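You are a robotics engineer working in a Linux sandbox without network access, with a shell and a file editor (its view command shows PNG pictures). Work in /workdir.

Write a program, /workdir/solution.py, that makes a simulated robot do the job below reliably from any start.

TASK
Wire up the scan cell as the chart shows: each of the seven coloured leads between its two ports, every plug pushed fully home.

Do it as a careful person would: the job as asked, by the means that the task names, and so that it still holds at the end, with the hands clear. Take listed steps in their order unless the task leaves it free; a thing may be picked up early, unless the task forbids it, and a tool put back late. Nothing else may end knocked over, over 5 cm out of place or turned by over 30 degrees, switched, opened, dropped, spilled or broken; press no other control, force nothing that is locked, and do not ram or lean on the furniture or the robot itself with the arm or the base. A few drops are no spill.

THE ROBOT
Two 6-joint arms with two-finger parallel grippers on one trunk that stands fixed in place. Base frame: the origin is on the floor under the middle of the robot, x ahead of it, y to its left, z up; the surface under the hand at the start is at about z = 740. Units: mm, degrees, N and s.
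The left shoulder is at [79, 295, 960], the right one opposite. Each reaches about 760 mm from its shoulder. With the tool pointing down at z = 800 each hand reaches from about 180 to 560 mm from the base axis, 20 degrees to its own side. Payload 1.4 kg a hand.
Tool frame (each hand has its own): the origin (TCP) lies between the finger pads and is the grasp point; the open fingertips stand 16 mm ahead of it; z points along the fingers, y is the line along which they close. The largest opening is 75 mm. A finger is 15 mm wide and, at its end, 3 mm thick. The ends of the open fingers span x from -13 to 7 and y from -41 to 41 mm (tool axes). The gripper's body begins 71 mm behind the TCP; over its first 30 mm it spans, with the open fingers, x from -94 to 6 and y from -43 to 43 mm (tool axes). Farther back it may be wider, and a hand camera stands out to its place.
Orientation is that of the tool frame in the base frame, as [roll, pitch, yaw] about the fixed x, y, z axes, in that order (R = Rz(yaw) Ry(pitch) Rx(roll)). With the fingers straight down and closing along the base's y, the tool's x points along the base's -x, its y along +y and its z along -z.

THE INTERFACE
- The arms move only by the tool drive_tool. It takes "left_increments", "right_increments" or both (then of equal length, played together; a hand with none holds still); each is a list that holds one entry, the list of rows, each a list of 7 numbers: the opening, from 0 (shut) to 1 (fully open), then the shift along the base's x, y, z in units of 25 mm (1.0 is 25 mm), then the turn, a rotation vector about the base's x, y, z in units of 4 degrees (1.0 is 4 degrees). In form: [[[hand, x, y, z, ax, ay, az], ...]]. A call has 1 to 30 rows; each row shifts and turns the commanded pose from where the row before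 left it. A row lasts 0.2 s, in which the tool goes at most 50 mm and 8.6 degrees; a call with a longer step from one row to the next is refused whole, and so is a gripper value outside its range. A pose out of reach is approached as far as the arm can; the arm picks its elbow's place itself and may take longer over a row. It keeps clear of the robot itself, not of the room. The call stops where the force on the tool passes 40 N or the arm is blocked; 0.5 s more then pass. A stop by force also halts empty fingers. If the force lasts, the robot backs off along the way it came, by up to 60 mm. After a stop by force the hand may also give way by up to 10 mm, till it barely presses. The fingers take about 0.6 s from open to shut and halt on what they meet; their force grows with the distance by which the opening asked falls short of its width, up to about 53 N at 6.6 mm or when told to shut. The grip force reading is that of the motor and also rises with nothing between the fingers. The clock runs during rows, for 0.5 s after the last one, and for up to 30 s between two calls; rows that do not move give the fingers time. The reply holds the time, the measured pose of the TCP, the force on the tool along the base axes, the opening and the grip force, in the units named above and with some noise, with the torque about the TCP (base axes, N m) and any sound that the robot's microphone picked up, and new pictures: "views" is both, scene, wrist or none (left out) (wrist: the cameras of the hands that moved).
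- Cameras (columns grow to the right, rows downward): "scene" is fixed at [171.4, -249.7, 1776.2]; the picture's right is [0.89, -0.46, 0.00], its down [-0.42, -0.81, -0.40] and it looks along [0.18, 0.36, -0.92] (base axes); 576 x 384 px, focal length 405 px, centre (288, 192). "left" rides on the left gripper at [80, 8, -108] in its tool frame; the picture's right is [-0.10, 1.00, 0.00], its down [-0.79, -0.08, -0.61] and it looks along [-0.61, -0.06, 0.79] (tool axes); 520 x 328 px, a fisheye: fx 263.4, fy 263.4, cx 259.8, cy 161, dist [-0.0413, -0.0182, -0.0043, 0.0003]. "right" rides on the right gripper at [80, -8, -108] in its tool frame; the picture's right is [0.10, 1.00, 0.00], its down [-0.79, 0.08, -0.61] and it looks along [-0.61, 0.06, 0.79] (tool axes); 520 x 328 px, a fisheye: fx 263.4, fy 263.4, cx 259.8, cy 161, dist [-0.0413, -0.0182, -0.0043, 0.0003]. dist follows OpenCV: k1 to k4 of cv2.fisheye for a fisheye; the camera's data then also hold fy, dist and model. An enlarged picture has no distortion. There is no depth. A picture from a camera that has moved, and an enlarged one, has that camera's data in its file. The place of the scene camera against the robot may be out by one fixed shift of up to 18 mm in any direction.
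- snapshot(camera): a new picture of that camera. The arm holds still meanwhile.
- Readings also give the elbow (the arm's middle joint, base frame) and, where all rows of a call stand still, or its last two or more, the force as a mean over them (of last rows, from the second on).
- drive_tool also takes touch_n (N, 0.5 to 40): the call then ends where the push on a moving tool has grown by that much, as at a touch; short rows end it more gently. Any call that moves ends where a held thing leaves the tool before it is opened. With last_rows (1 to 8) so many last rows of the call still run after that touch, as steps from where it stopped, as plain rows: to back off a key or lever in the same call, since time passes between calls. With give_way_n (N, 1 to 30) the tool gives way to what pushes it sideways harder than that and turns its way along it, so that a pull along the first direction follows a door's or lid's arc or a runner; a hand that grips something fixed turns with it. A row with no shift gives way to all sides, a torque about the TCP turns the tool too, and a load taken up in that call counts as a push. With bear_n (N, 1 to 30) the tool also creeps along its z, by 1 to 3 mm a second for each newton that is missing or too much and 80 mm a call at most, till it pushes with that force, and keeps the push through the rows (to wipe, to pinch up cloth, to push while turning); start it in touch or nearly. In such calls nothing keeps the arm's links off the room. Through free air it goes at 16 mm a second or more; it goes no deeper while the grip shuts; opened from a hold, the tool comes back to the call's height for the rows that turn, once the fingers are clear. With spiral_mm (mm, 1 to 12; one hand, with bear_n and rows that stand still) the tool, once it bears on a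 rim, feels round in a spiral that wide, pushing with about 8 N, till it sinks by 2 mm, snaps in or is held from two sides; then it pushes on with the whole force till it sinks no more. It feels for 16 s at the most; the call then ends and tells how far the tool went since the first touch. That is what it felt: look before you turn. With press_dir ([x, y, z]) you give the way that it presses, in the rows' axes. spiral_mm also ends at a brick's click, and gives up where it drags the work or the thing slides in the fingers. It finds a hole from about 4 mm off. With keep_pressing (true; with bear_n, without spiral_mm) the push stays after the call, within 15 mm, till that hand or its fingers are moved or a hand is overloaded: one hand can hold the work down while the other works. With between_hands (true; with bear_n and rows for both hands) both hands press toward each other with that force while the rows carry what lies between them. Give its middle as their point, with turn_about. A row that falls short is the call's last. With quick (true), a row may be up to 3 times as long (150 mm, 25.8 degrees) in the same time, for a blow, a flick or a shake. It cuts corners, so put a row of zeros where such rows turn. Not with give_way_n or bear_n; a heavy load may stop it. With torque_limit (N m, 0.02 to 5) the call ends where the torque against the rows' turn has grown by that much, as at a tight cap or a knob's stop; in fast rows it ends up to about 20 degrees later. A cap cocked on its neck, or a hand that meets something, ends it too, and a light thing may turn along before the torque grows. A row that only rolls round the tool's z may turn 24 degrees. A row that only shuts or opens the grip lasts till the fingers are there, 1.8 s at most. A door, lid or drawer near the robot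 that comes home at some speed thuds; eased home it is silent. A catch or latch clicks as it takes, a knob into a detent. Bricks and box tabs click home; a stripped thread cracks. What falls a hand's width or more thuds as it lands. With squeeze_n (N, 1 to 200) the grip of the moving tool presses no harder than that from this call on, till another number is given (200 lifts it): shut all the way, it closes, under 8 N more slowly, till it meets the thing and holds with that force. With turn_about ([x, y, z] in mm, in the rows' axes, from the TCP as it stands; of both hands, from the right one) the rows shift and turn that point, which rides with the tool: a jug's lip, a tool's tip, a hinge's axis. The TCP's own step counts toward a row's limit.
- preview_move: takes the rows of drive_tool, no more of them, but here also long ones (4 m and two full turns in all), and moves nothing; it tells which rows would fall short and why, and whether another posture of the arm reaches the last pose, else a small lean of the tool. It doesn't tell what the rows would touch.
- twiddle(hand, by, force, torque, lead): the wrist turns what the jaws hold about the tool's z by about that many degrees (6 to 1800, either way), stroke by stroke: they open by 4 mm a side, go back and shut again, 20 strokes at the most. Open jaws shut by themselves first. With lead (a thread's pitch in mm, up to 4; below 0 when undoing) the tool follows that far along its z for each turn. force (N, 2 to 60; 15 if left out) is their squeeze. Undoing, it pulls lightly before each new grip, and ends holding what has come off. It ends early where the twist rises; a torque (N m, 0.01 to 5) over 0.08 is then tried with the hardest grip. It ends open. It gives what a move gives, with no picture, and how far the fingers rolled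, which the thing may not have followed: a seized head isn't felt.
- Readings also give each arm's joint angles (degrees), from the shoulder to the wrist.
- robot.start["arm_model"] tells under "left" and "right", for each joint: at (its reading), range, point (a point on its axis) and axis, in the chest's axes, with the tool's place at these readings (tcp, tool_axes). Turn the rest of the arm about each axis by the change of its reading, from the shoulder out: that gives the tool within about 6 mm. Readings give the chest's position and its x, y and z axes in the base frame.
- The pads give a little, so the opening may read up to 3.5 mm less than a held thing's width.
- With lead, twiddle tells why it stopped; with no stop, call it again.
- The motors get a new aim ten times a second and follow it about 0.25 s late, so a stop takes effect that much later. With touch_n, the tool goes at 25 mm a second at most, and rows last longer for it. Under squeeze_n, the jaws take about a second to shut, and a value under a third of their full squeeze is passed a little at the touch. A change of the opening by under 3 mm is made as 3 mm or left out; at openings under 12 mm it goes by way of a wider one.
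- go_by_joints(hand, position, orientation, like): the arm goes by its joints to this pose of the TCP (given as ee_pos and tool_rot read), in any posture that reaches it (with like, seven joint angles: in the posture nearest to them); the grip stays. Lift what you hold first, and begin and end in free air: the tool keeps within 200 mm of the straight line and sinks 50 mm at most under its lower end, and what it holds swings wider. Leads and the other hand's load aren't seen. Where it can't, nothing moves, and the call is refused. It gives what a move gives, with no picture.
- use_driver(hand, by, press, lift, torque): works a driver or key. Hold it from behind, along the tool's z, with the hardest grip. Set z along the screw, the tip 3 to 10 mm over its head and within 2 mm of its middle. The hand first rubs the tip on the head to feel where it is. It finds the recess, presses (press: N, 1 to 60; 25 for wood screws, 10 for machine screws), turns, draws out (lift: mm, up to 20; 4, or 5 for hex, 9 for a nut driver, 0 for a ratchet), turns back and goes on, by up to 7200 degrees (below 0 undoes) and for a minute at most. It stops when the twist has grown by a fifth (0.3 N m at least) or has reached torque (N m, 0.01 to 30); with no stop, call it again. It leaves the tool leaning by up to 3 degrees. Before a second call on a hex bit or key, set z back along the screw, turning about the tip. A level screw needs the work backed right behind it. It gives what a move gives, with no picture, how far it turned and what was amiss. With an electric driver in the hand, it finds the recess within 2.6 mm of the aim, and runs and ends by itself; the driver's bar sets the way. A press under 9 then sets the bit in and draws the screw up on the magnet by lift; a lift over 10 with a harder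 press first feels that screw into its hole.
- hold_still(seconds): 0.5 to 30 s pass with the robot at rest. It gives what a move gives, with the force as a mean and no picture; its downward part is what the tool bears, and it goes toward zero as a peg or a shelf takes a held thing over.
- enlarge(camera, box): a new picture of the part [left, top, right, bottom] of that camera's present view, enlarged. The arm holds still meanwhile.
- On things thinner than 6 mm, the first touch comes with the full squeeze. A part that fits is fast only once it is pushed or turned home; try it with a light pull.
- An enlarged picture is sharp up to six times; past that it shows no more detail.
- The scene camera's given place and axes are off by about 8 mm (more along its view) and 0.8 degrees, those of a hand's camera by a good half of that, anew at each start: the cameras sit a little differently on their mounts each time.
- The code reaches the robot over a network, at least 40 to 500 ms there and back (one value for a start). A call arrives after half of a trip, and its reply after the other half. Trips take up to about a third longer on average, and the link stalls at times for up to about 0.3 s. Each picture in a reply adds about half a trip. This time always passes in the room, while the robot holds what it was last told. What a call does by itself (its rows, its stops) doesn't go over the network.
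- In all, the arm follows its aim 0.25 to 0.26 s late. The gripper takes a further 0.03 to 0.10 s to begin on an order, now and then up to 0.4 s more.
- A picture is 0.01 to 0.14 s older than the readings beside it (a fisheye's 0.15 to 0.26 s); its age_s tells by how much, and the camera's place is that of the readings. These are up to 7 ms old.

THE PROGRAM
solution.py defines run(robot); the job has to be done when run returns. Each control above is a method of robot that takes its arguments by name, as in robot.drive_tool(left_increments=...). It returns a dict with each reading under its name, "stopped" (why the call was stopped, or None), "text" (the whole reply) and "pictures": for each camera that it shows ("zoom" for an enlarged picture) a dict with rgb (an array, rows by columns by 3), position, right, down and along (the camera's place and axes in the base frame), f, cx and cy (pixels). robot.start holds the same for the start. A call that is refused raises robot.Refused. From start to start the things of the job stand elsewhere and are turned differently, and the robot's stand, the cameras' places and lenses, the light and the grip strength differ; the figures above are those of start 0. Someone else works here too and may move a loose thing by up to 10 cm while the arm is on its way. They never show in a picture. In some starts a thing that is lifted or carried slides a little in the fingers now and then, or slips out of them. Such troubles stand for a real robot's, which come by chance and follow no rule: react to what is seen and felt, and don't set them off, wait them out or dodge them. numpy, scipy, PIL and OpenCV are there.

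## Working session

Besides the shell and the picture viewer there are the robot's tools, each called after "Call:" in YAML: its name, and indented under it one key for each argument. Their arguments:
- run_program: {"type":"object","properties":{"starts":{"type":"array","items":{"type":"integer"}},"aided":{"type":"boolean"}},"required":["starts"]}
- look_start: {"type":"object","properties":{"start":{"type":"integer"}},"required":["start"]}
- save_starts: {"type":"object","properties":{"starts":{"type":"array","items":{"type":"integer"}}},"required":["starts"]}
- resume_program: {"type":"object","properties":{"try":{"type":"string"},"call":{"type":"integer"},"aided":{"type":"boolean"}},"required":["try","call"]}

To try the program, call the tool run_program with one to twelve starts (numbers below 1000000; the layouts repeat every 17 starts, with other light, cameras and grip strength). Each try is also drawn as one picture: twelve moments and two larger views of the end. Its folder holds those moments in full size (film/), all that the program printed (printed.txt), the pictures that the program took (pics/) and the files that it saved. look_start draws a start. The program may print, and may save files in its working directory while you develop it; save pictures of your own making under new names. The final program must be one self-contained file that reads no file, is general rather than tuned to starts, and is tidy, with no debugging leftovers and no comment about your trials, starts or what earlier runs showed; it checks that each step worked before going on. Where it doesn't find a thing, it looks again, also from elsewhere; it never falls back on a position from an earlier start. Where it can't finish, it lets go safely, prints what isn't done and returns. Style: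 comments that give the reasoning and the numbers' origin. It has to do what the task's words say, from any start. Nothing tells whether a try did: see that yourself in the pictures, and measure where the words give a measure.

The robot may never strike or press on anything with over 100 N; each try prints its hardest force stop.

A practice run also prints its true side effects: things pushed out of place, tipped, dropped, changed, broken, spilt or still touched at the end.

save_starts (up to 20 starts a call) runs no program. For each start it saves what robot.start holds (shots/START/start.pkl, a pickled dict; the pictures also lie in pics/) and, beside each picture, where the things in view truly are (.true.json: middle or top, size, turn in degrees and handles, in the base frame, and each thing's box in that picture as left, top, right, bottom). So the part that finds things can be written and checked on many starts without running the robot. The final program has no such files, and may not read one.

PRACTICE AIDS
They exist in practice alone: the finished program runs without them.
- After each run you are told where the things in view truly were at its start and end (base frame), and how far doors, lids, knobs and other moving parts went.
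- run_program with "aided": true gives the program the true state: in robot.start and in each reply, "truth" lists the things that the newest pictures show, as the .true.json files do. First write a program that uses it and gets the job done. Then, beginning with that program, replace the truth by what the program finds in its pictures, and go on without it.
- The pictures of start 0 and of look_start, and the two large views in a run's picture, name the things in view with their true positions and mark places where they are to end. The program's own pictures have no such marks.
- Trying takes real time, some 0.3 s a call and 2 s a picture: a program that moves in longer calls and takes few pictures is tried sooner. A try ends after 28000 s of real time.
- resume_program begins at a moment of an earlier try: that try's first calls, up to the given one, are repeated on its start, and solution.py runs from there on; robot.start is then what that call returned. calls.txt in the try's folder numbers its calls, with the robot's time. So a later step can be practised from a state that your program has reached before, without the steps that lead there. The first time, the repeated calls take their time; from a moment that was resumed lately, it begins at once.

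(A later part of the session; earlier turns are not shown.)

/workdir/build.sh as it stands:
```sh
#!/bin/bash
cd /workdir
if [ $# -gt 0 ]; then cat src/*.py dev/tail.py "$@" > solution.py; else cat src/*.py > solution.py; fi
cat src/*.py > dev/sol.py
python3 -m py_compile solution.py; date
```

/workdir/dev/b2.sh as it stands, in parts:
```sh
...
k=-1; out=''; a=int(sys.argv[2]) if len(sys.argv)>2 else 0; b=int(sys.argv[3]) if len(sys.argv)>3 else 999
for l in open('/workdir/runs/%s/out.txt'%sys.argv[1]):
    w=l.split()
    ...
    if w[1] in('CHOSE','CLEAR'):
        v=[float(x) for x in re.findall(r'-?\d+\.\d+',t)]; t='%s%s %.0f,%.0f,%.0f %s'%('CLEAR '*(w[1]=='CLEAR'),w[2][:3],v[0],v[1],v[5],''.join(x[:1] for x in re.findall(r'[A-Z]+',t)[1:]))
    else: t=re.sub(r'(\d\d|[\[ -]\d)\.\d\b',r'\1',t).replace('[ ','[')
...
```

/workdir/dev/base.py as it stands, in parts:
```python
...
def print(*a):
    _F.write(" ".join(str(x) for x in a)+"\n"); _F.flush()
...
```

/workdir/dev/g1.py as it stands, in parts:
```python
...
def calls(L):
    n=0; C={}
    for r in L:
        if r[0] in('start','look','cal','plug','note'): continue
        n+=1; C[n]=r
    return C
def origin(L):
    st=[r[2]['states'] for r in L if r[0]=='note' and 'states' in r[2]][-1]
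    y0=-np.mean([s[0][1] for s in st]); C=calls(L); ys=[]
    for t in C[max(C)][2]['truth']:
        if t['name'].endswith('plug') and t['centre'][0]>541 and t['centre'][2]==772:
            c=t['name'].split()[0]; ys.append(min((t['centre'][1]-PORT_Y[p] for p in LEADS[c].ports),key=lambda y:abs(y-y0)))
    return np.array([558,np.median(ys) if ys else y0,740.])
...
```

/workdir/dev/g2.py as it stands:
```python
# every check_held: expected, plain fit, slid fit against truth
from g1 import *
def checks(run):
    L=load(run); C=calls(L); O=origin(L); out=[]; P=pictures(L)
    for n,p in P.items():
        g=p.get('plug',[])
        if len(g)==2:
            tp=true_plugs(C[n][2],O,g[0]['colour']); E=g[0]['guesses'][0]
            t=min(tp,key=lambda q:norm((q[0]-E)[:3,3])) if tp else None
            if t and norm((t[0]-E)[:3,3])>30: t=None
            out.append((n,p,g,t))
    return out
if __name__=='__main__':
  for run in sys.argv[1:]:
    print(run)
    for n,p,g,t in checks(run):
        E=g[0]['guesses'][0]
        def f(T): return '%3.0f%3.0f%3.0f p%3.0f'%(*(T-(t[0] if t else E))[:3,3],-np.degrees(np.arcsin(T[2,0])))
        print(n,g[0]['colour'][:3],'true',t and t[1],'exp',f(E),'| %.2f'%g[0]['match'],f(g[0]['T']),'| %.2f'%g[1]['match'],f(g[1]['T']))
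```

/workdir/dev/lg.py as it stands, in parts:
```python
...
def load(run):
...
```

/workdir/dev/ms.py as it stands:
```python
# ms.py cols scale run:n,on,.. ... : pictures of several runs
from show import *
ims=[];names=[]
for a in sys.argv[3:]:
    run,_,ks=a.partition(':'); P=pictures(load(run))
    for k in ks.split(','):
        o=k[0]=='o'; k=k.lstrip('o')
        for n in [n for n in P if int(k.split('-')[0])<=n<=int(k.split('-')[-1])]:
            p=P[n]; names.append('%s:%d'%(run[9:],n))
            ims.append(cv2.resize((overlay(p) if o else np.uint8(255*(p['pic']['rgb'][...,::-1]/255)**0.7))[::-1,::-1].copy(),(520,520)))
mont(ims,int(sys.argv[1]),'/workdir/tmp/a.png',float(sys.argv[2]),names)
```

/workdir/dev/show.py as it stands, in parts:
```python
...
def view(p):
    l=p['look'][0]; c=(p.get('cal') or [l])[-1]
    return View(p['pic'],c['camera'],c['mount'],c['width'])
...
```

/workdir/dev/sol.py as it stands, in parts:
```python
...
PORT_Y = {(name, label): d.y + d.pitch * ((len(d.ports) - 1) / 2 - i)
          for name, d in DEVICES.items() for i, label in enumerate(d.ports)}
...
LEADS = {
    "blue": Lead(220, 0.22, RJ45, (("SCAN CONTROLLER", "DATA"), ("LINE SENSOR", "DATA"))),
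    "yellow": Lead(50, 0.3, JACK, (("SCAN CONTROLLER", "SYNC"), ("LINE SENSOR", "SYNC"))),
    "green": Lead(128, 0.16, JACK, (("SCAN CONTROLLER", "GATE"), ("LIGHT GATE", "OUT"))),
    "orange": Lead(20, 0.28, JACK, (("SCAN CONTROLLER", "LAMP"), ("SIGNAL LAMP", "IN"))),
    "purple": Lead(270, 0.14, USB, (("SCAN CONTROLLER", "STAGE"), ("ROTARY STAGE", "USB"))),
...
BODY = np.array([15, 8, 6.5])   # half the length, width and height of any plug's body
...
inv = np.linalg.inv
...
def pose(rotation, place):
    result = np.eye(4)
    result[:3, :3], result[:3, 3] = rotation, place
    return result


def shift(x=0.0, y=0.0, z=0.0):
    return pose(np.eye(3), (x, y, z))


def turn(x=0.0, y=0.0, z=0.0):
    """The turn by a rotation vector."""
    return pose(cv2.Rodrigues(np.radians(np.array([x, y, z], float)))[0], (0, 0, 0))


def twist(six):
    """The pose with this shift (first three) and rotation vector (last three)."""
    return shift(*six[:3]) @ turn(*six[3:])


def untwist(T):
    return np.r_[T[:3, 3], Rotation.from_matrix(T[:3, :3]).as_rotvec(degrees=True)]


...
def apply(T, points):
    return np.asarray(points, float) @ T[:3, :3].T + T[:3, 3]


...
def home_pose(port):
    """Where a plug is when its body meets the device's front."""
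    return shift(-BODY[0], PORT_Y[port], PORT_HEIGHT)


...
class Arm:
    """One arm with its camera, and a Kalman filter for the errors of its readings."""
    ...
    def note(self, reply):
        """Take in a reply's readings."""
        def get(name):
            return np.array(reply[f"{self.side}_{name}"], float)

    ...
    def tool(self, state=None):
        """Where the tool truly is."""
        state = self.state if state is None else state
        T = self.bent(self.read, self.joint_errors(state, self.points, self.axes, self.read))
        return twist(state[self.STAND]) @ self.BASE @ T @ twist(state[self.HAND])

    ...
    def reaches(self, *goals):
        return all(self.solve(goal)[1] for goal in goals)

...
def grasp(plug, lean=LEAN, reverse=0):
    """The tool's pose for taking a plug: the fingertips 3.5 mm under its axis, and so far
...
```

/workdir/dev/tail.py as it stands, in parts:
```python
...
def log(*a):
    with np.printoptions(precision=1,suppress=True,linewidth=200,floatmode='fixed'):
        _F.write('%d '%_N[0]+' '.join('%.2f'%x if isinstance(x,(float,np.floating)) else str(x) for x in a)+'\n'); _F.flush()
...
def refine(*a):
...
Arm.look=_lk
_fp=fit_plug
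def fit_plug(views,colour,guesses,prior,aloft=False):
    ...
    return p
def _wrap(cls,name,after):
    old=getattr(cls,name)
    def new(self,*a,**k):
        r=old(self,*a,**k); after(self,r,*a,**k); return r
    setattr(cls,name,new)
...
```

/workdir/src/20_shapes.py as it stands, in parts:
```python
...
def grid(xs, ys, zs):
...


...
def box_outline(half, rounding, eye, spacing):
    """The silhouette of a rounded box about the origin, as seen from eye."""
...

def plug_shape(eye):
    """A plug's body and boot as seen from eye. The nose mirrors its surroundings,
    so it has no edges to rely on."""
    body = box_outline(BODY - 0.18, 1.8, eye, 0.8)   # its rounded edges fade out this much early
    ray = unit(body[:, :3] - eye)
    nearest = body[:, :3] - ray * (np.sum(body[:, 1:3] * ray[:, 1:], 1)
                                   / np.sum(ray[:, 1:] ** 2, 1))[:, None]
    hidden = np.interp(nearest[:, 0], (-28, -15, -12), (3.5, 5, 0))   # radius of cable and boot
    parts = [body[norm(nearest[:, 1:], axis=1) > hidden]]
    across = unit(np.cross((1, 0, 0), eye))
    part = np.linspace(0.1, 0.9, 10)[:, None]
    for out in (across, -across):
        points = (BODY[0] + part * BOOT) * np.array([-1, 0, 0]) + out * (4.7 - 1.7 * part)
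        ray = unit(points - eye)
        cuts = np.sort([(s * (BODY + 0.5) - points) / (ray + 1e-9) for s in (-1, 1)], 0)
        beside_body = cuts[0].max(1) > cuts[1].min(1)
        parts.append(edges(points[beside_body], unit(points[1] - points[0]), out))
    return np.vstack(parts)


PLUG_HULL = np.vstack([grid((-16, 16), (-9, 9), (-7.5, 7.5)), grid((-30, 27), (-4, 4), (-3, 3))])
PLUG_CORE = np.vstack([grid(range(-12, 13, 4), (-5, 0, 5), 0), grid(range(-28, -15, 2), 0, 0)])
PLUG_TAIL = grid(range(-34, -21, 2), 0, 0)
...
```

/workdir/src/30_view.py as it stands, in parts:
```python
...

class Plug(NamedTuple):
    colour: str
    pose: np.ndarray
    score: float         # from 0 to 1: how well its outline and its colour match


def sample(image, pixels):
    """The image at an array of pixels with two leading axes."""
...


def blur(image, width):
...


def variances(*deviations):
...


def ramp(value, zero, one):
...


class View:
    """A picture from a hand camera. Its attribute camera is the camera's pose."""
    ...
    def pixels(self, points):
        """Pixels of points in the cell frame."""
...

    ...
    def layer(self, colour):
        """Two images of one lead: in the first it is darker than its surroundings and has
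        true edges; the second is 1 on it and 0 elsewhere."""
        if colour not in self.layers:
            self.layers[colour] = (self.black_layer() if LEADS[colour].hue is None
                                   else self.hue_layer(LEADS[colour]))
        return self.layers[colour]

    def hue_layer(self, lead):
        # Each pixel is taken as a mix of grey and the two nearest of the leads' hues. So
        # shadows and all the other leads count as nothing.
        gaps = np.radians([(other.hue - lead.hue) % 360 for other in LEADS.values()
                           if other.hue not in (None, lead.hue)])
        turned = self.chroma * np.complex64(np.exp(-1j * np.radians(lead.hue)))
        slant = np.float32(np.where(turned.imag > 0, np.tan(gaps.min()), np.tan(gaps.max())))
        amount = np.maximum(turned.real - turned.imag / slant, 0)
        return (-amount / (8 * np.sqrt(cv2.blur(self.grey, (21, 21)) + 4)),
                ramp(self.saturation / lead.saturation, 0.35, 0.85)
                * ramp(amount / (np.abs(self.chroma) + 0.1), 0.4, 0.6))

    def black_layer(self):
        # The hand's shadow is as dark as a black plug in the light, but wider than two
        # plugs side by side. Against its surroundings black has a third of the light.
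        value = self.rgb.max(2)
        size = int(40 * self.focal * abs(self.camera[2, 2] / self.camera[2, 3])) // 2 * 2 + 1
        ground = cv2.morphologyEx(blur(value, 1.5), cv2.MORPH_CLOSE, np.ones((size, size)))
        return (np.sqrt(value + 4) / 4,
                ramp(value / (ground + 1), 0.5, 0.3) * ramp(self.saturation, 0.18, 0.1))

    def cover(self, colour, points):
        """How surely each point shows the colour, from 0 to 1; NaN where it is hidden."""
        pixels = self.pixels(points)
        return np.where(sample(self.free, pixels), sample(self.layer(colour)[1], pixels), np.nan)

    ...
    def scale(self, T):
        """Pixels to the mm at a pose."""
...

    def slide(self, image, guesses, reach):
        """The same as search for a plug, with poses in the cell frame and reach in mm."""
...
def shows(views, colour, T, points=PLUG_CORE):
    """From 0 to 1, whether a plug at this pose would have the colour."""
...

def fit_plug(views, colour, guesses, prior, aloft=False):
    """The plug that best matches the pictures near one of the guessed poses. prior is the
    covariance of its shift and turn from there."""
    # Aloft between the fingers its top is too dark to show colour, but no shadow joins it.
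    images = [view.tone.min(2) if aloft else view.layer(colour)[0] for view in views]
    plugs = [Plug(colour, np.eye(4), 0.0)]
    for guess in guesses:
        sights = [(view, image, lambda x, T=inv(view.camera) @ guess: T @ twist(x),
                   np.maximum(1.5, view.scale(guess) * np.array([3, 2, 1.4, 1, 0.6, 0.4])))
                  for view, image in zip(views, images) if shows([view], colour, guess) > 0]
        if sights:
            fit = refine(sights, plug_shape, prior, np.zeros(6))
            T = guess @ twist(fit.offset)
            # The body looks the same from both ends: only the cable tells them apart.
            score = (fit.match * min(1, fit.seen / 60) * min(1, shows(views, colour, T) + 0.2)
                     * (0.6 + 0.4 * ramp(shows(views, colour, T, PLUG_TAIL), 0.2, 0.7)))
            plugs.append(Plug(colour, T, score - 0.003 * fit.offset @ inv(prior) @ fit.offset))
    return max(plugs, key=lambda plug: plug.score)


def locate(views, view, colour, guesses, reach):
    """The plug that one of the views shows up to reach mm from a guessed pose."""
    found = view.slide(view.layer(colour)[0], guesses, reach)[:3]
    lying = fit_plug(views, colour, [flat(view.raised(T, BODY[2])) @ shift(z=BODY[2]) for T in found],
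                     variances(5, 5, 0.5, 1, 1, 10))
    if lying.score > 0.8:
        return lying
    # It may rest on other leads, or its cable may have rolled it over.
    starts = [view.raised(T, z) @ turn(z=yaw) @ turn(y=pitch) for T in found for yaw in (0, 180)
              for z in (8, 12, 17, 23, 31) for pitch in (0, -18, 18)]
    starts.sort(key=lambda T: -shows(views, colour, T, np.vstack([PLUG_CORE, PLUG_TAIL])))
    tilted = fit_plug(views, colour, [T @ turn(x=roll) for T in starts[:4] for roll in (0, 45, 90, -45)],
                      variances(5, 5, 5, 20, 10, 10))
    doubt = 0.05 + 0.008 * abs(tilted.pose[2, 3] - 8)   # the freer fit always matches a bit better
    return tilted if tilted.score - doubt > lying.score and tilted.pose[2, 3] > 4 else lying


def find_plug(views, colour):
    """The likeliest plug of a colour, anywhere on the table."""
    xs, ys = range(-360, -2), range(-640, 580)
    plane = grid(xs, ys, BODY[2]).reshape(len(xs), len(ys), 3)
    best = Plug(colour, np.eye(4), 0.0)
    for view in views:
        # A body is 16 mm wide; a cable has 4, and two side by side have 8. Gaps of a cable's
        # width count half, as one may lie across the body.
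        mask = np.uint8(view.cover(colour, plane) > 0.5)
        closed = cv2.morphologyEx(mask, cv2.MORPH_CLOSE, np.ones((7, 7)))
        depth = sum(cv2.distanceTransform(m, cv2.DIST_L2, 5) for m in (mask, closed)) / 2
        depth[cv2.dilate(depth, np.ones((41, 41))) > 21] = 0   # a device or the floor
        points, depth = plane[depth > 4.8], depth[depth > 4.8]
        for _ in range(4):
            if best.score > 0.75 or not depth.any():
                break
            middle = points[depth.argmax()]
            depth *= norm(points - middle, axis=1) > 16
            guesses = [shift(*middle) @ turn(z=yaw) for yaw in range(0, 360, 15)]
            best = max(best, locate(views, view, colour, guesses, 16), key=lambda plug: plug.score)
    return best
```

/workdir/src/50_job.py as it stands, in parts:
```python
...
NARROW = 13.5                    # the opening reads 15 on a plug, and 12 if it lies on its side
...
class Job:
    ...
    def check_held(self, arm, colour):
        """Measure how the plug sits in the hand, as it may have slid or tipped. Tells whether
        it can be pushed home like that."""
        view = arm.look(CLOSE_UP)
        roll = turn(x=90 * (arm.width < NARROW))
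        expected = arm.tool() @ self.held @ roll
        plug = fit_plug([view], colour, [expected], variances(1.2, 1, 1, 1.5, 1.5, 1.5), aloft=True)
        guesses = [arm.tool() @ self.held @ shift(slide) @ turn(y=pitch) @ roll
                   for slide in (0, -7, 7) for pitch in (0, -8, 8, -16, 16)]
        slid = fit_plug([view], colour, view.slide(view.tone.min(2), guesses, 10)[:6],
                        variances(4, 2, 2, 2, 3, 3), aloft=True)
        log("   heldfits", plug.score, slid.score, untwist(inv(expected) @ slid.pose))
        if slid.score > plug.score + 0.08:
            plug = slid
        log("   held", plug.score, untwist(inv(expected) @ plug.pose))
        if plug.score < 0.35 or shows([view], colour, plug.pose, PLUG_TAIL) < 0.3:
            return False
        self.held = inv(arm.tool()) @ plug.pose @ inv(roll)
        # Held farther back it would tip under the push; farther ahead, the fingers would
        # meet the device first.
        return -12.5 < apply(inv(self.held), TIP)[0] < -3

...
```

```bash
cd /workdir; python3 - <<'P'
def sub(f,a,b):
    s=open(f).read(); assert s.count(a)==1,(f,a,s.count(a)); open(f,'w').write(s.replace(a,b))
f='src/30_view.py'
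sub(f,'''        """Two images of one lead: in the first it is darker than its surroundings and has
        true edges; the second is 1 on it and 0 elsewhere."""
''','')
sub(f,'''class Plug(NamedTuple):''','''class Layer(NamedTuple):
    """Images of one lead."""
    sharp: np.ndarray    # it is darker than its surroundings, with true edges
    even: np.ndarray     # the same, alike in light and shade, but with edges 0.17 mm inward
    mask: np.ndarray     # 1 on it and 0 elsewhere


class Plug(NamedTuple):''')
sub(f,'''        return (-amount / (8 * np.sqrt(cv2.blur(self.grey, (21, 21)) + 4)),
                ramp(self.saturation / lead.saturation, 0.35, 0.85)
                * ramp(amount / (np.abs(self.chroma) + 0.1), 0.4, 0.6))
''','''        return Layer(-amount / (8 * np.sqrt(cv2.blur(self.grey, (21, 21)) + 4)),
                     -amount / (5 * self.grey + 25) / lead.saturation,
                     ramp(self.saturation / lead.saturation, 0.35, 0.85)
                     * ramp(amount / (np.abs(self.chroma) + 0.1), 0.4, 0.6))
''')
sub(f,'''        return (np.sqrt(value + 4) / 4,
                ramp(value / (ground + 1), 0.5, 0.3) * ramp(self.saturation, 0.18, 0.1))
''','''        return Layer(np.sqrt(value + 4) / 4, value / 150,
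                     ramp(value / (ground + 1), 0.5, 0.3) * ramp(self.saturation, 0.18, 0.1))
''')
sub(f,"sample(self.layer(colour)[1], pixels)","sample(self.layer(colour).mask, pixels)")
sub(f,"view.slide(view.layer(colour)[0], guesses","view.slide(view.layer(colour).sharp, guesses")
sub(f,"def fit_plug(views, colour, guesses, prior, aloft=False):","def fit_plug(views, colour, guesses, prior):")
sub(f,'''    # Aloft between the fingers its top is too dark to show colour, but no shadow joins it.
    images = [view.tone.min(2) if aloft else view.layer(colour)[0] for view in views]
''','')
sub(f,'''        sights = [(view, image, lambda x, T=inv(view.camera) @ guess: T @ twist(x),''','''        sights = [(view, view.layer(colour).sharp, lambda x, T=inv(view.camera) @ guess: T @ twist(x),''')
sub(f,"for view, image in zip(views, images) if shows","for view in views if shows")
sub(f,'''def find_plug(views, colour):''','''def fit_held(view, colour, expected, roll):
    """The plug between the fingers, which may have slid or tipped from the expected pose.
    roll is a further turn about its axis, which the result leaves out."""
    layer = view.layer(colour)
    votes = np.float32(np.where(layer.mask > 0, 1, -1) * view.free)
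    whole = copy(view)
    whole.free = np.ones_like(view.free)   # the fingers lie behind it

    def area(T):
        # Edges alone could mistake its rear face, which is lit differently, for all of it.
        hull = cv2.convexHull(np.round(view.pixels(apply(T @ roll, PLUG_CORNERS))).astype(np.int32))
        inside = cv2.fillConvexPoly(np.zeros_like(view.free), hull, 1)
        return cv2.mean(votes, inside)[0] * cv2.countNonZero(inside) / (300 * view.scale(expected) ** 2)

    def fitted(guess, prior):
        T = inv(view.camera) @ guess
        fit = refine([(whole, layer.even, lambda x: T @ twist(x) @ roll, (6, 4, 3, 2, 2, 2))],
                     lambda eye: plug_shape(eye, 0.35), prior, np.zeros(6))
        T = guess @ twist(fit.offset)
        return Plug(colour, T, np.sqrt(fit.match) * area(T))

    kept = fitted(expected, variances(1.2, 1, 1, 1.5, 1.5, 1.5))
    slides = sorted(grid(range(-12, 13, 3), 0, range(-4, 5)), key=norm)
    guesses = [max((kept.pose @ shift(*way) @ turn(y=pitch) for way in slides),
                   key=lambda T: area(T) - 3e-4 * np.sum((T - expected)[:3, 3] ** 2))
               for pitch in range(-20, 21, 4)]
    slid = max((fitted(T, variances(8, 2, 4, 1.5, 4, 1.5)) for T in sorted(guesses, key=area)[-3:]),
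               key=lambda plug: plug.score)
    # Where it was gripped is known better than one picture can tell.
    return slid if slid.score > 1.12 * kept.score else kept


def find_plug(views, colour):''')
f='src/20_shapes.py'
sub(f,"def plug_shape(eye):","def plug_shape(eye, inset=0.18):")
sub(f,'''    so it has no edges to rely on."""
    body = box_outline(BODY - 0.18, 1.8, eye, 0.8)   # its rounded edges fade out this much early
''','''    so it has no edges to rely on. The body's rounded edges fade out early, by inset."""
    body = box_outline(BODY - inset, 1.8, eye, 0.8)
''')
sub(f,"PLUG_CORE = ","PLUG_CORNERS = grid(*np.outer(BODY - 0.6, (-1, 1)))\nPLUG_CORE = ")
f='src/50_job.py'
s=open(f).read(); a=s.index("        roll = turn(x=90 * (arm.width < NARROW))"); b=s.index("        # Held farther back")
open(f,'w').write(s[:a]+'''        expected = arm.tool() @ self.held
        plug = fit_held(view, colour, expected, turn(x=90 * (arm.width < NARROW)))
        log("   held", plug.score, untwist(inv(expected) @ plug.pose), shows([view], colour, plug.pose, PLUG_TAIL))
        if plug.score < 0.35 or shows([view], colour, plug.pose, PLUG_TAIL) < 0.3:
            return False
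        self.held = inv(arm.tool()) @ plug.pose
'''+s[b:])
f='dev/tail.py'
s=open(f).read(); a=s.index("_fp=fit_plug"); b=s.index("def _wrap")
open(f,'w').write(s[:a]+'''_fp=fit_held
def fit_held(view,colour,expected,roll):
    p=_fp(view,colour,expected,roll)
    _pk.dump(('plug',view.n,dict(colour=colour,guesses=[expected],T=p.pose@roll,match=p.score,camera=view.camera,aloft=True)),_LF)
    return p
'''+s[b:])
P
grep -n "layer(" src/*.py; bash build.sh dev/none.py; cd dev; cat > g5.py <<'P'
from show import *
cv2.setNumThreads(1)
D=pickle.load(open('/workdir/tmp/held.pkl','rb')); rng=np.random.default_rng(1); E=[]; pert=sys.argv[1]=='p'
for d in D:
    l=d['look']; c=d['colour']; view=View(d['pic'],l['camera'],l['mount'],l['width'])
    narrow=l['width']<13.5
    ref=d['tool']@(d['h0'] if d['ref'] is None or narrow else d['ref'])
    nose=np.array([15+LEADS[c].connector.nose,0,0])
    p=fit_held(view,c,ref@twist(rng.uniform(-1,1,6)*(9,0,3,0,14,0)) if pert else d['tool']@d['h0'],turn(x=90*narrow))
    T=inv(ref)@p.pose; e=np.r_[apply(T,nose)-nose,untwist(T)[4],p.score,shows([view],c,p.pose,PLUG_TAIL)]; E.append(e)
    if abs(e[0])>5 or abs(e[2])>2.5 or e[4]<.55 or e[5]<.4: print(d['run'][9:],d['n'],c[:3],e,narrow,d['ref'] is not None)
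e=np.array(E); print(np.median(e,0),np.percentile(abs(e[:,:4]),68,axis=0),np.percentile(abs(e[:,:4]),95,axis=0))
P
python3 g5.py u > /tmp/o1 & python3 g5.py p > /tmp/o2; wait; cat /tmp/o1 /tmp/o2
```

```text
src/30_view.py:87:    def layer(self, colour):
src/30_view.py:89:            self.layers[colour] = (self.black_layer() if LEADS[colour].hue is None
src/30_view.py:90:                                   else self.hue_layer(LEADS[colour]))
src/30_view.py:93:    def hue_layer(self, lead):
src/30_view.py:106:    def black_layer(self):
src/30_view.py:118:        return np.where(sample(self.free, pixels), sample(self.layer(colour).mask, pixels), np.nan)
src/30_view.py:249:        sights = [(view, view.layer(colour).sharp, lambda x, T=inv(view.camera) @ guess: T @ twist(x),
src/30_view.py:264:    found = view.slide(view.layer(colour).sharp, guesses, reach)[:3]
src/30_view.py:282:    layer = view.layer(colour)
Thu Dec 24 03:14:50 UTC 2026
0 343 red [-0.33  0.83 -0.57  0.2   0.54  1.  ] False False
2 649 gre [ 0.03  0.09 -0.37  0.32  0.33  1.  ] False False
6 158 pur [ 0.6  -0.8   3.48  0.05  0.96  1.  ] True False
6 335 bla [14.4   1.43  0.85 -3.34  0.83  1.  ] False False
6 355 bla [-0.54  0.44 -2.54  8.46  0.79  1.  ] False False
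6 463 red [-0.65  1.28  2.66  2.06  0.96  0.58] False False
12 90 yel [-1.99 -0.09  3.36  0.55  1.05  1.  ] False False
[ 0.21  0.13 -0.07  0.01  1.03  1.  ] [0.74 0.65 0.76 0.59] [2.28 1.15 1.41 2.71]
0 80 yel [-5.42  0.94  1.84 -0.44  0.87  1.  ] False True
0 283 red [ 6.68  0.72 -2.53  5.15  0.86  0.71] False False
1 518 gre [-0.74  0.28  2.65 -0.64  1.1   1.  ] True True
2 477 red [-2.05  0.04  4.22 -5.69  0.93  0.14] False False
2 649 gre [ 0.38 -0.47 -4.17  5.82  0.31  1.  ] False False
3 301 bla [-8.06  0.04  4.01 -1.85  0.82  0.44] False False
6 158 pur [ 2.81 -0.86  3.03 -1.87  0.92  1.  ] True False
6 192 pur [-1.36 -1.02 -3.86  5.73  0.89  1.  ] True True
6 335 bla [13.36  1.31  1.21 -2.98  0.81  1.  ] False False
6 463 red [ 6.08  0.8   0.64 -1.31  0.98  0.49] False False
6 674 ora [-6.46 -0.72  2.05  1.4   1.02  1.  ] False True
12 90 yel [-2.1  -0.1   3.35  0.69  0.95  1.  ] False False
[-0.13  0.16 -0.    0.2   1.01  1.  ] [1.58 0.74 0.82 1.24] [3.81 1.18 2.35 5.37]
```

```bash
cd /workdir; awk '$1>=649 && $1<=686' runs/015_start0/out.txt | grep -v -e ' row ' | cut -c1-250; cd dev; python3 top.py 4 0.45 015_start0:8-13 015_start0:22-23
```

```text
649 SURVEY 11 gre(-46,351,-20;10) gre(-59,312,-19;7) ora(-153,2,48;9)
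649 CHOSE green [-59.3 311.6   0.0   0.0   0.0 -19.0] ('LIGHT GATE', 'OUT')
649 DIRECT left 30 0 True
651    inspect 0.86 [-0.2 -0.3  6.6 -0.1 -0.0 -0.8]
651    hold 22 8 6.59 0.46
652    leg [-1.5 -1.6 -0.9  0.3  0.1 -0.8] [0.2 0.6 2.7]
653    leg [ 2.2  1.5  2.4  0.2 -0.5 -0.0] [-2.4 -0.8  4.4]
654    leg [ 8.2  0.8  0.6 -0.4 -2.3  0.2] [ 3.1 -0.6  3.2]
655    fix [ 2.7  0.8 -0.2 -0.4 -2.4 -0.0] [4.6 0.4 1.1]
656    fix [ 0.3  0.1 -0.2 -0.5 -2.3 -0.0] [4.8 0.5 0.2]
657    gentle 15.50
660    captive 0 {'blue': 0.0, 'yellow': 0.24, 'orange': 0.0, 'purple': 0.0, 'red': 0.0, 'black': 0.7}
662    captive 20 {'yellow': 0.31, 'black': 0.36}
662    pick False 14.80
662    ASIDE [-60.0  15.0   0.0]
664    ! heard: pop
671 SURVEY 10 blu(-109,421,46;9) gre(-77,366,-34;10) gre(-166,310,-53;8) ora(-153,2,48;9)
671 CHOSE blue [-109.0  420.6    0.0    0.0    0.0   46.1] ('LINE SENSOR', 'DATA')
671 DIRECT left 30 0 True
673    inspect 0.75 [  2.7   0.9  10.2  75.8  32.5 -33.7]
673    hold 32 0 0.47 0.00
674    leg [-3.2 -2.2  4.4  2.8 -1.2  0.9] [0.6 0.2 0.6]
676    pick False 31.90
683 SURVEY 10 blu(-107,419,46;10) gre(-76,366,-35;9) ora(-153,2,48;9)
683 CHOSE blue [-106.5  419.1    0.0    0.0    0.0   45.6] ('LINE SENSOR', 'DATA')
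683 DIRECT left 30 0 True
685    inspect 0.71 [ 0.0  0.0  6.2  0.1  0.2 -0.0]
685    hold 32 0 0.47 0.00
686    leg [-2.0 -2.4 -0.7 -0.6  0.3  0.4] [ 0.5 -0.2  1.6]
```

View /workdir/tmp/a.png

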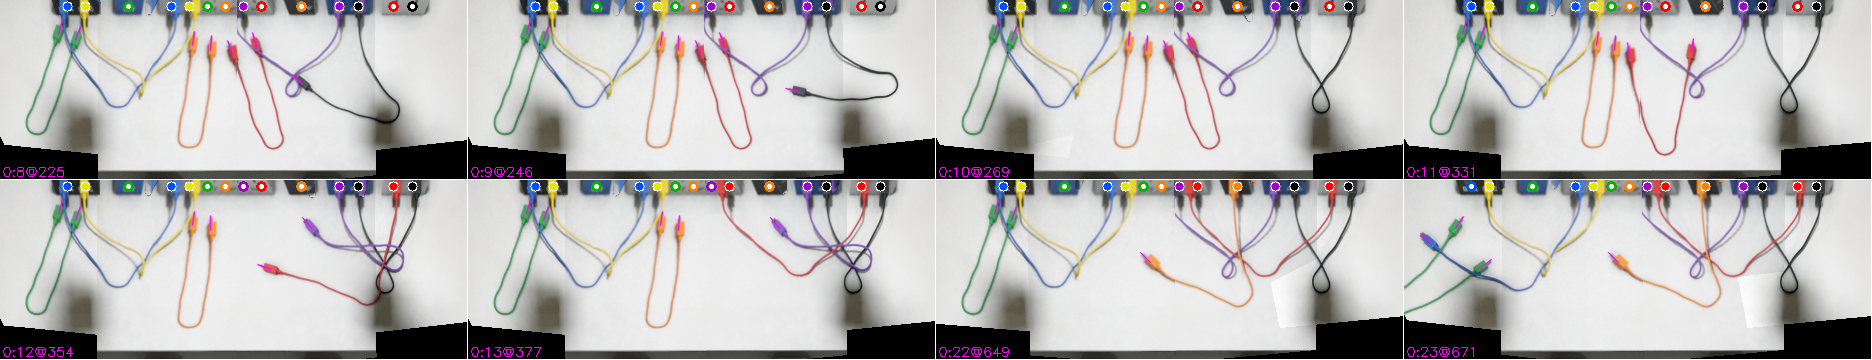

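```bash
cd /workdir; awk '$1>=664 && $1<=682' runs/015_start0/out.txt | grep '!' | cut -c1-260; cd dev; python3 - <<'P'
from g1 import *
L=load('015_start0'); C=calls(L); O=origin(L)
for n in range(673,680):
    r=C[n]
    if r[0]=='drive_tool':
        rows=np.array(r[1]['left_increments'][0]); print(n,len(rows),rows[:,1:].sum(0)*[25,25,25,4,4,4],r[2]['left_ee_pos'],r[2]['left_tool_rot'],r[2]['left_joint angles'],r[2]['left_contact_force'])
print([ (t['centre'],t['yaw'],t['tilt'],t['foot_top_z']) for t in C[673][2]['truth'] if t['name']=='blue plug'])
print([r[2]['T'].round(2) for r in L if r[0]=='plug' and r[1]==673])
P
python3 ms.py 6 0.5 015_start0:o673,651,660,662 015_start1:150-153 015_start1:216-219 015_start0:236-239 015_start3:69-72
```

```text
664    ! heard: pop
666    ! stopped in row 1 (left hand): the force on the tool passed its limit at 40 N (the readings are from after the stop); the commanded pose is now the measured one
675    ! stopped in row 4 (left hand): the force on the tool passed its limit at 90 N (the readings are from after the stop); the commanded pose is now the measured one
677    ! left hand out of reach, approached as far as the arm can: row 2 (row 2: the arm can't take that pose from this posture; short by 21.0 mm and 0.0 degrees)
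678    ! left hand out of reach, approached as far as the arm can: row 2 (row 2: the arm can't take that pose from this posture; short by 12.0 mm and 0.0 degrees)
679    ! left hand out of reach, approached as far as the arm can: row 2 (row 2: joint 4 at its end (1 is at the shoulder); short by 7.0 mm and 0.0 degrees)
674 10 [ 23.59  22.02 -49.29 -29.19  31.44  -6.  ] [446.5, 522.6, 785.6] [178.6, -8.3, -138.2] [-31.1, 73.1, 0.0, 35.2, 80.1, 89.8, 10.7] [0.6, 0.2, 0.6]
675 4 [  2.11   1.16 -21.85  -2.83   1.38  -1.04] [479.4, 534.0, 751.9] [-179.5, -2.9, -135.5] [-30.8, 90.5, 0.0, 6.0, 86.2, 88.8, 13.6] [19.4, 11.5, 0.5]
676 2 [0. 0. 0. 0. 0. 0.] [480.2, 533.4, 754.1] [-179.6, -2.9, -135.5] [-30.7, 89.1, 0.0, 8.3, 85.3, 88.9, 13.8] [-2.0, -1.7, -1.7]
677 14 [-202.46 -210.06  302.53    8.14  -17.91  -43.54] [491.8, 540.8, 788.8] [-178.6, 1.0, -135.4] [-30.7, 83.0, 0.0, 12.1, 83.5, 88.9, 13.8] [-0.4, -0.7, 1.2]
678 13 [-213.93 -217.38  267.96    7.53  -13.84  -43.61] [483.3, 534.9, 812.9] [-179.0, -0.6, -135.5] [-30.7, 79.4, 0.0, 14.2, 86.6, 88.9, 13.9] [-0.9, -0.5, -0.7]
679 13 [-205.39 -211.41  243.89    7.8   -15.52  -43.52] [480.7, 532.7, 822.7] [-179.0, -0.9, -135.5] [-30.6, 78.4, 0.0, 14.0, 88.2, 88.9, 13.9] [-0.4, 1.1, -2.0]
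[([448.0, 517.0, 747.0], -41.0, 88, [740.0, 754.0]), ([544.0, 195.0, 772.0], -90.0, 90, [765.0, 779.0])]
[array([[   0.56,    0.37,    0.74, -107.78],
       [   0.47,    0.59,   -0.65,  423.21],
       [  -0.68,    0.72,    0.16,   10.21],
       [   0.  ,    0.  ,    0.  ,    1.  ]])]
```

View /workdir/tmp/a.png

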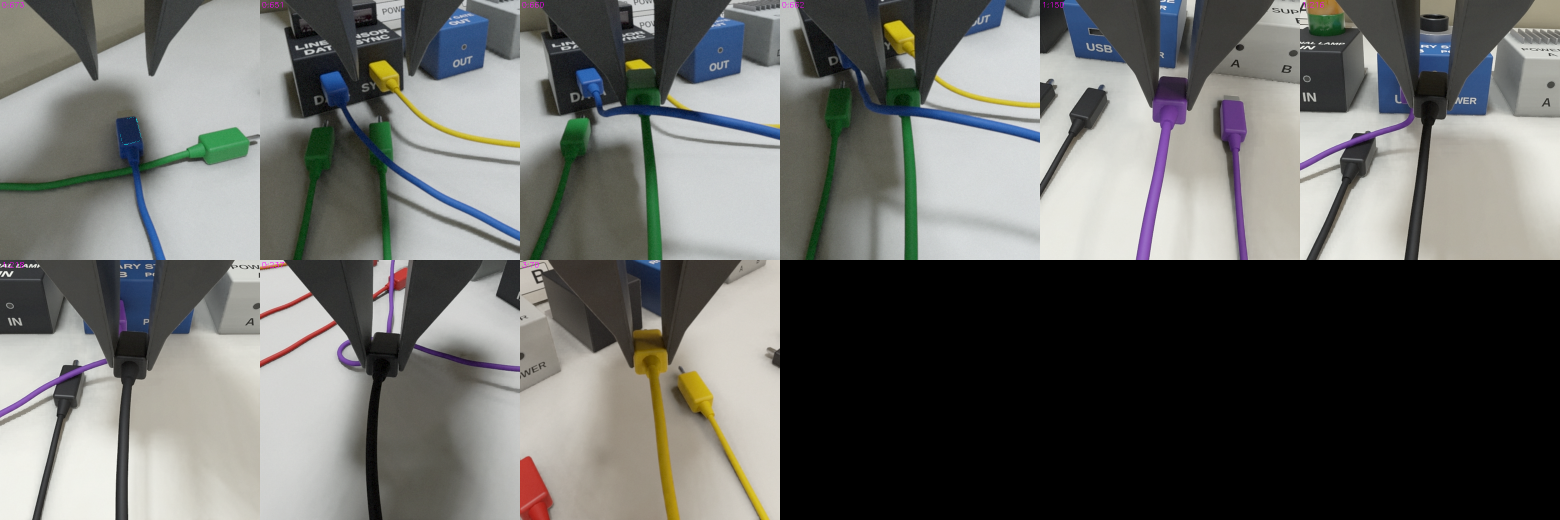

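```bash
cd /workdir; awk '$1>=414 && $1<=432 || $1>=466 && $1<=476' runs/015_start1/out.txt | grep -v -e '  row ' -e heldf -e capt| cut -c1-110; awk '$1>=283 && $1<=287|| $1>=301 && $1<=310' runs/015_start3/out.txt | grep -v -e '  row '| cut -c1-110; cd dev; python3 - <<'P'
from g1 import *
for s in (0,1,2,3,6,12):
    L=load('015_start%d'%s); C=calls(L)
    e=[(round(r[2][side+'_joint angles'][3]),n,side[0],np.round(r[2][side+'_ee_pos']).astype(int).tolist()) for n,r in C.items() if r[0]=='drive_tool' for side in('left','right') if side+'_increments' in r[1]]
    print(s,sorted(e)[0:16:5])
P
python3 ms.py 7 0.45 015_start1:418,470 015_start3:279,301,347,541 015_start6:148,158,169,177
```

```text
414    pick True 11.90
416    held 0.82 [ 0.0 -0.6 -0.4 -0.5 -0.0 -0.2]
418    dry [-6.6 -1.8 -0.4] [ 0.4 -0.1 -0.1]
419    entry [1.2 0.2 1.5] [-3.9  1.7  1.6]
420    depth 6.80 [0.5 2.5] [-12.7   3.5   1.3]
421    pushed [7.9 0.5 1.1] [-1.3 -0.8  7.9]
422    ! stopped in row 8 (left hand): the arm was blocked; the commanded pose is now the measured one
422    pushed [11.0  1.4  3.4] [-4.8  1.4 -1.9]
423    MISSED
425    held 0.82 [ 0.3 -0.1  0.1 -0.5  0.2 -0.0]
427    dry [-7.6 -0.3  0.6] [-0.6 -0.0  0.9]
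428    entry [1.2 0.2 1.0] [-5.1  2.3  0.9]
429    depth 6.41 [0.5 2.3] [-12.9   3.9   1.2]
430    pushed [8.2 0.9 1.0] [ 0.1 -0.9  5.1]
431    ! stopped in row 8 (left hand): the arm was blocked; the commanded pose is now the measured one
431    pushed [10.3  1.5  3.1] [-5.6  1.1 -3.0]
432    MISSED
466    pick True 12.20
468    held 0.61 [ 0.5  0.7 -0.2 -0.3  0.4  0.3]
470    dry [-5.2 -2.2  2.4] [-0.0 -0.1 -0.0]
471    entry [2.0 0.7 0.5] [-5.9 -0.9  5.6]
472    depth 6.92 [-0.3  2.5] [-10.3   0.8  -0.8]
473    ! stopped in row 11 (left hand): the arm was blocked; the commanded pose is now the measured one
473    pushed [8.6 1.1 1.7] [-2.2  0.2  0.6]
474    ! stopped in row 10 (left hand): the arm was blocked; the commanded pose is now the measured one
474    pushed [9.6 0.6 2.3] [-2.9 -0.5  0.4]
475    MISSED
301    heldfits 0.68 0.74 [ 3.1  0.1 -2.4 -0.3  0.1 -0.9]
301    held 0.68 [-0.2 -0.1 -0.6  0.3  0.4 -0.6]
303    dry [-5.0 -1.8  0.2] [-0.4 -0.3 -0.7]
304    entry [ 0.9 -0.4  0.8] [-4.0 -0.4  2.5]
305    depth 3.96 [-0.4  2.6] [-12.4  -0.7  -0.1]
306    pushed [ 5.3 -0.7  0.5] [-2.7  0.6  9.1]
307    ! stopped in row 8 (right hand): the arm was blocked; the commanded pose is now the measured one
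307    pushed [ 7.3 -0.4  2.4] [-4.4 -0.4 -2.8]
308    MISSED
310    heldfits 0.73 0.73 [-0.1 -0.0  1.1 -0.0  6.7 -0.4]
310    held 0.73 [-0.1 -0.0 -0.1 -0.0  0.1 -0.4]
0 [(6, 675, 'l', [479, 534, 752]), (35, 674, 'l', [446, 523, 786]), (53, 391, 'r', [528, 39, 793]), (55, 390, 'r', [522, 40, 792])]
1 [(46, 302, 'r', [395, 92, 815]), (53, 197, 'r', [527, 37, 788]), (60, 341, 'r', [442, 93, 762]), (64, 61, 'l', [425, -42, 827])]
2 [(16, 474, 'r', [446, 32, 809]), (48, 470, 'r', [480, 20, 758]), (52, 541, 'l', [538, 4, 780]), (55, 574, 'l', [384, -79, 763])]
3 [(21, 69, 'l', [446, -77, 809]), (62, 66, 'l', [471, -92, 756]), (66, 187, 'r', [535, -16, 786]), (69, 402, 'l', [460, 75, 759])]
6 [(19, 155, 'l', [421, -38, 822]), (48, 371, 'l', [386, -63, 762]), (52, 149, 'l', [452, -33, 788]), (54, 556, 'r', [488, 75, 758])]
12 [(18, 87, 'l', [398, -139, 811]), (51, 83, 'l', [429, -160, 761]), (59, 134, 'l', [531, 58, 787]), (63, 133, 'l', [531, 58, 788])]
```

View /workdir/tmp/a.png

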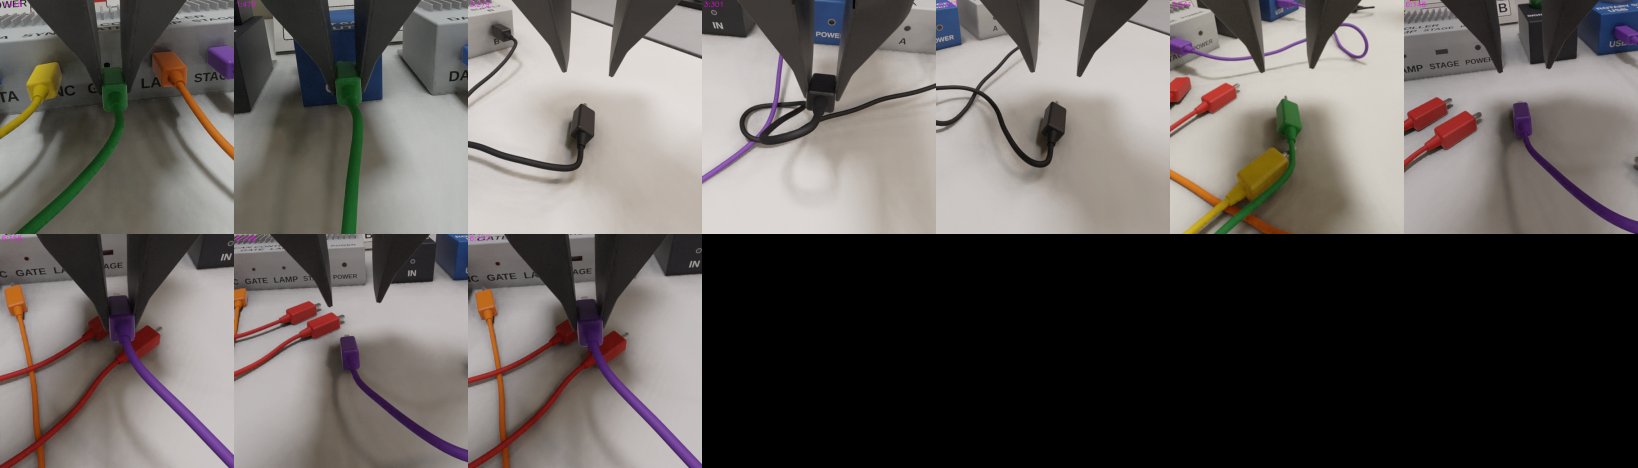

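```bash
cd /workdir/dev; cat > p1.py <<'P'
# presses: true attitude at dry run and after first push, against outcome
from g1 import *
import re
rows={'first':[],'second':[],'jam':[],'miss':[]}
for run in sys.argv[1:]:
    L=load(run); C=calls(L); O=origin(L); cur=None
    def tr(n,c,y):
        ts=[t for t in C[n][2].get('truth') or [] if t['name']==c+' plug' and abs(t['centre'][1]-O[1]-y)<12 and t['centre'][0]>505 and t['centre'][2]>760]
        return ts and ts[0]
    for l in open('/workdir/runs/%s/out.txt'%run):
        w=l.split()
        if len(w)<2: continue
        if w[1]=='CHOSE': c=w[2]; y=PORT_Y[eval(l[l.index('('):])]
        if w[1]=='dry': t=tr(int(w[0]),c,y); k=0; d=0
        if w[1]=='pushed': k+=1; d=float(re.findall(r'-?\d+\.\d+',l)[0])
        if w[1] in('SEATED','MISSED') and t:
            rows[('first' if k<=1 else 'second') if w[1]=='SEATED' else 'jam' if d>5 else 'miss'].append('%s%d/%d'%(c[0],t['tilt']-90,t['yaw']+90))
from collections import Counter
for k,v in rows.items(): print(k,len(v),sorted(Counter(int(x[1:].split('/')[0]) for x in v).items()) if k=='first' else ' '.join(v))
P
python3 p1.py 015_start{0,1,2,3,6,12} 013_start{0,1,2,3}; awk '$1>=26 && $1<=50' ../runs/015_start12/out.txt | grep -v -e '  row ' -e heldf -e capt| cut -c1-80
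```

```text
first 39 [(-2, 1), (0, 19), (1, 13), (2, 6)]
second 34 b0/-1 o1/1 b-2/-3 g-2/-1 b1/-1 y1/-1 y1/-1 g0/1 y0/-1 o0/2 b0/-1 y2/-1 y2/-1 b1/0 b0/-1 b1/1 g1/0 g3/1 g1/-1 b1/-1 b1/0 y1/-1 y-1/-1 o1/-1 o1/0 p1/0 p1/-1 b1/-1 b2/0 g2/-1 g1/-1 y1/-1 o-1/-1 o1/-1
jam 79 y16/2 y16/2 p17/-1 o15/2 o16/2 o32/2 o32/2 o32/2 o16/2 o31/3 o32/3 o32/4 b-1/-3 g16/2 y15/3 g-3/54 g-3/70 g-3/71 g-4/87 g-4/88 y15/3 y15/3 y15/4 y30/2 y19/0 y20/0 y19/0 y20/0 y18/1 b18/-3 b33/-2 b40/0 b41/0 y14/2 y29/1 y37/0 y37/0 g16/4 g15/4 g16/4 g14/4 g13/4 g15/2 g14/1 g15/1 g15/1 g13/2 g12/2 o0/0 o-2/0 o-2/-1 b-9/-1 b-9/-1 y-7/-1 y-8/0 y-7/0 y13/3 y14/3 y-2/-2 y-2/0 y-2/-1 y14/2 g20/-1 g-8/0 g-10/0 g-11/0 g-11/1 y-9/0 y-10/0 y-9/0 y-9/0 p-3/1 p-2/0 p-2/1 o-3/181 o-4/181 o-4/180 o-4/180 o1/-1
miss 33 p1/0 o32/4 b-2/-3 g-3/73 g-4/88 g-5/86 p0/0 p1/0 p1/0 p2/-76 p1/-64 p1/-69 p1/-67 p0/56 p16/269 p0/15 p0/15 p0/10 p-1/23 p-1/54 p0/114 p0/96 p0/110 p0/-29 o-1/0 o-1/0 o-1/0 o-3/0 o-3/0 y17/-2 g20/-1 g21/-1 p-4/1
26    held 0.62 [ 7.5  0.1 -0.3 -0.2 -9.3  0.5]
28    dry [-8.2 -0.5 -1.3] [-0.8 -0.1 -0.6]
29    entry [ 2.4 -0.0 -0.4] [-3.8  0.4  0.4]
30    depth 9.03 [-0.1  3.4] [-3.1  0.7  1.6]
31    ! stopped in row 10 (left hand): the arm was blocked; the commanded pose i
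31    pushed [13.1 -0.0  2.7] [ 4.0 -0.4  0.2]
32    ! stopped in row 8 (left hand): the arm was blocked; the commanded pose is
32    pushed [14.6 -0.8  3.5] [-5.0  0.6 -1.5]
33    MISSED
35    held 0.59 [-0.0 -0.0  0.0  0.0 -0.3 -0.1]
37    dry [-5.5  0.6  0.7] [ 0.1  0.0 -0.7]
38    entry [0.5 0.6 0.2] [-4.7 -0.4  1.2]
39    depth 8.32 [0.5 3.4] [-8.8 -1.0  0.9]
40    ! stopped in row 10 (left hand): the arm was blocked; the commanded pose i
40    pushed [13.1  0.2  2.9] [-3.2 -0.5 -0.7]
41    ! stopped in row 9 (left hand): the arm was blocked; the commanded pose is
41    pushed [13.6 -0.2  3.0] [-7.2 -1.0 -1.4]
42    MISSED
44    held 0.70 [-5.1  0.1  2.2  0.1  9.2  0.1]
46    dry [-5.5  0.4  1.3] [ 0.4  0.0 -0.5]
47    entry [ 0.9 -0.4  0.6] [-4.0  0.0  1.1]
48    depth 4.00 [-0.2  1.3] [-9.4  0.3 -4.9]
49    pushed [ 9.7  1.7 -1.2] [-0.9 -0.3  2.9]
50    ! heard: snap | stopped in row 8 (left hand): the arm was blocked; the com
50    pushed [15.9  0.0  1.4] [-2.1 -0.3 -5.2]
50    SEATED [ 2.9 -0.0  2.5 -0.0 -0.8  0.1]
```

```bash
cd /workdir; cd dev; python3 - <<'P'
from g1 import *
import sol
class R:
    def __init__(s,st): s.start=st
for s in (0,1,2,6):
    L=load('015_start%d'%s); note=[r for r in L if r[0]=='note' and 'states' in r[2]][5][2]
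    a=Arm(R(L[0][2]),'right'); a.state=note['states'][1][0]
    g=grasp(home_pose(('SCAN CONTROLLER','STAGE')))
    print(s,a.state[:3],a.state[6:12],[[int(a.reaches(shift(d)@grasp(home_pose(('SCAN CONTROLLER','STAGE')),lean))) for d in (-10,-5,0,3,10,20)] for lean in (30,33)])
print(a.limits.T)
P
python3 top.py 4 0.45 015_start12:14-18 015_start3:5-6 015_start2:24
```

```text
0 [  7.74 -91.07   0.06] [ 0.13 -0.33  0.68  1.26  1.08 -0.44] [[1, 1, 1, 1, 1, 0], [1, 1, 1, 1, 1, 1]]
1 [  5.72 -91.96  -0.4 ] [ 0.19 -0.43  0.16  1.27  0.99 -1.07] [[1, 1, 1, 1, 1, 0], [1, 1, 1, 1, 1, 1]]
2 [ -7.48 -97.89  -0.01] [-0.14 -0.82 -0.15 -2.42 -1.71 -0.49] [[1, 1, 0, 0, 0, 0], [1, 1, 1, 1, 0, 0]]
6 [  -2.38 -103.29   -0.32] [ 0.75 -0.46  0.11 -1.75 -1.33 -3.  ] [[1, 1, 0, 0, 0, 0], [1, 1, 1, 1, 1, 0]]
[[-144.  -84.   42.  -84.    6. -114.]
 [ 169.  114.  171.   84.  174.  114.]]
```

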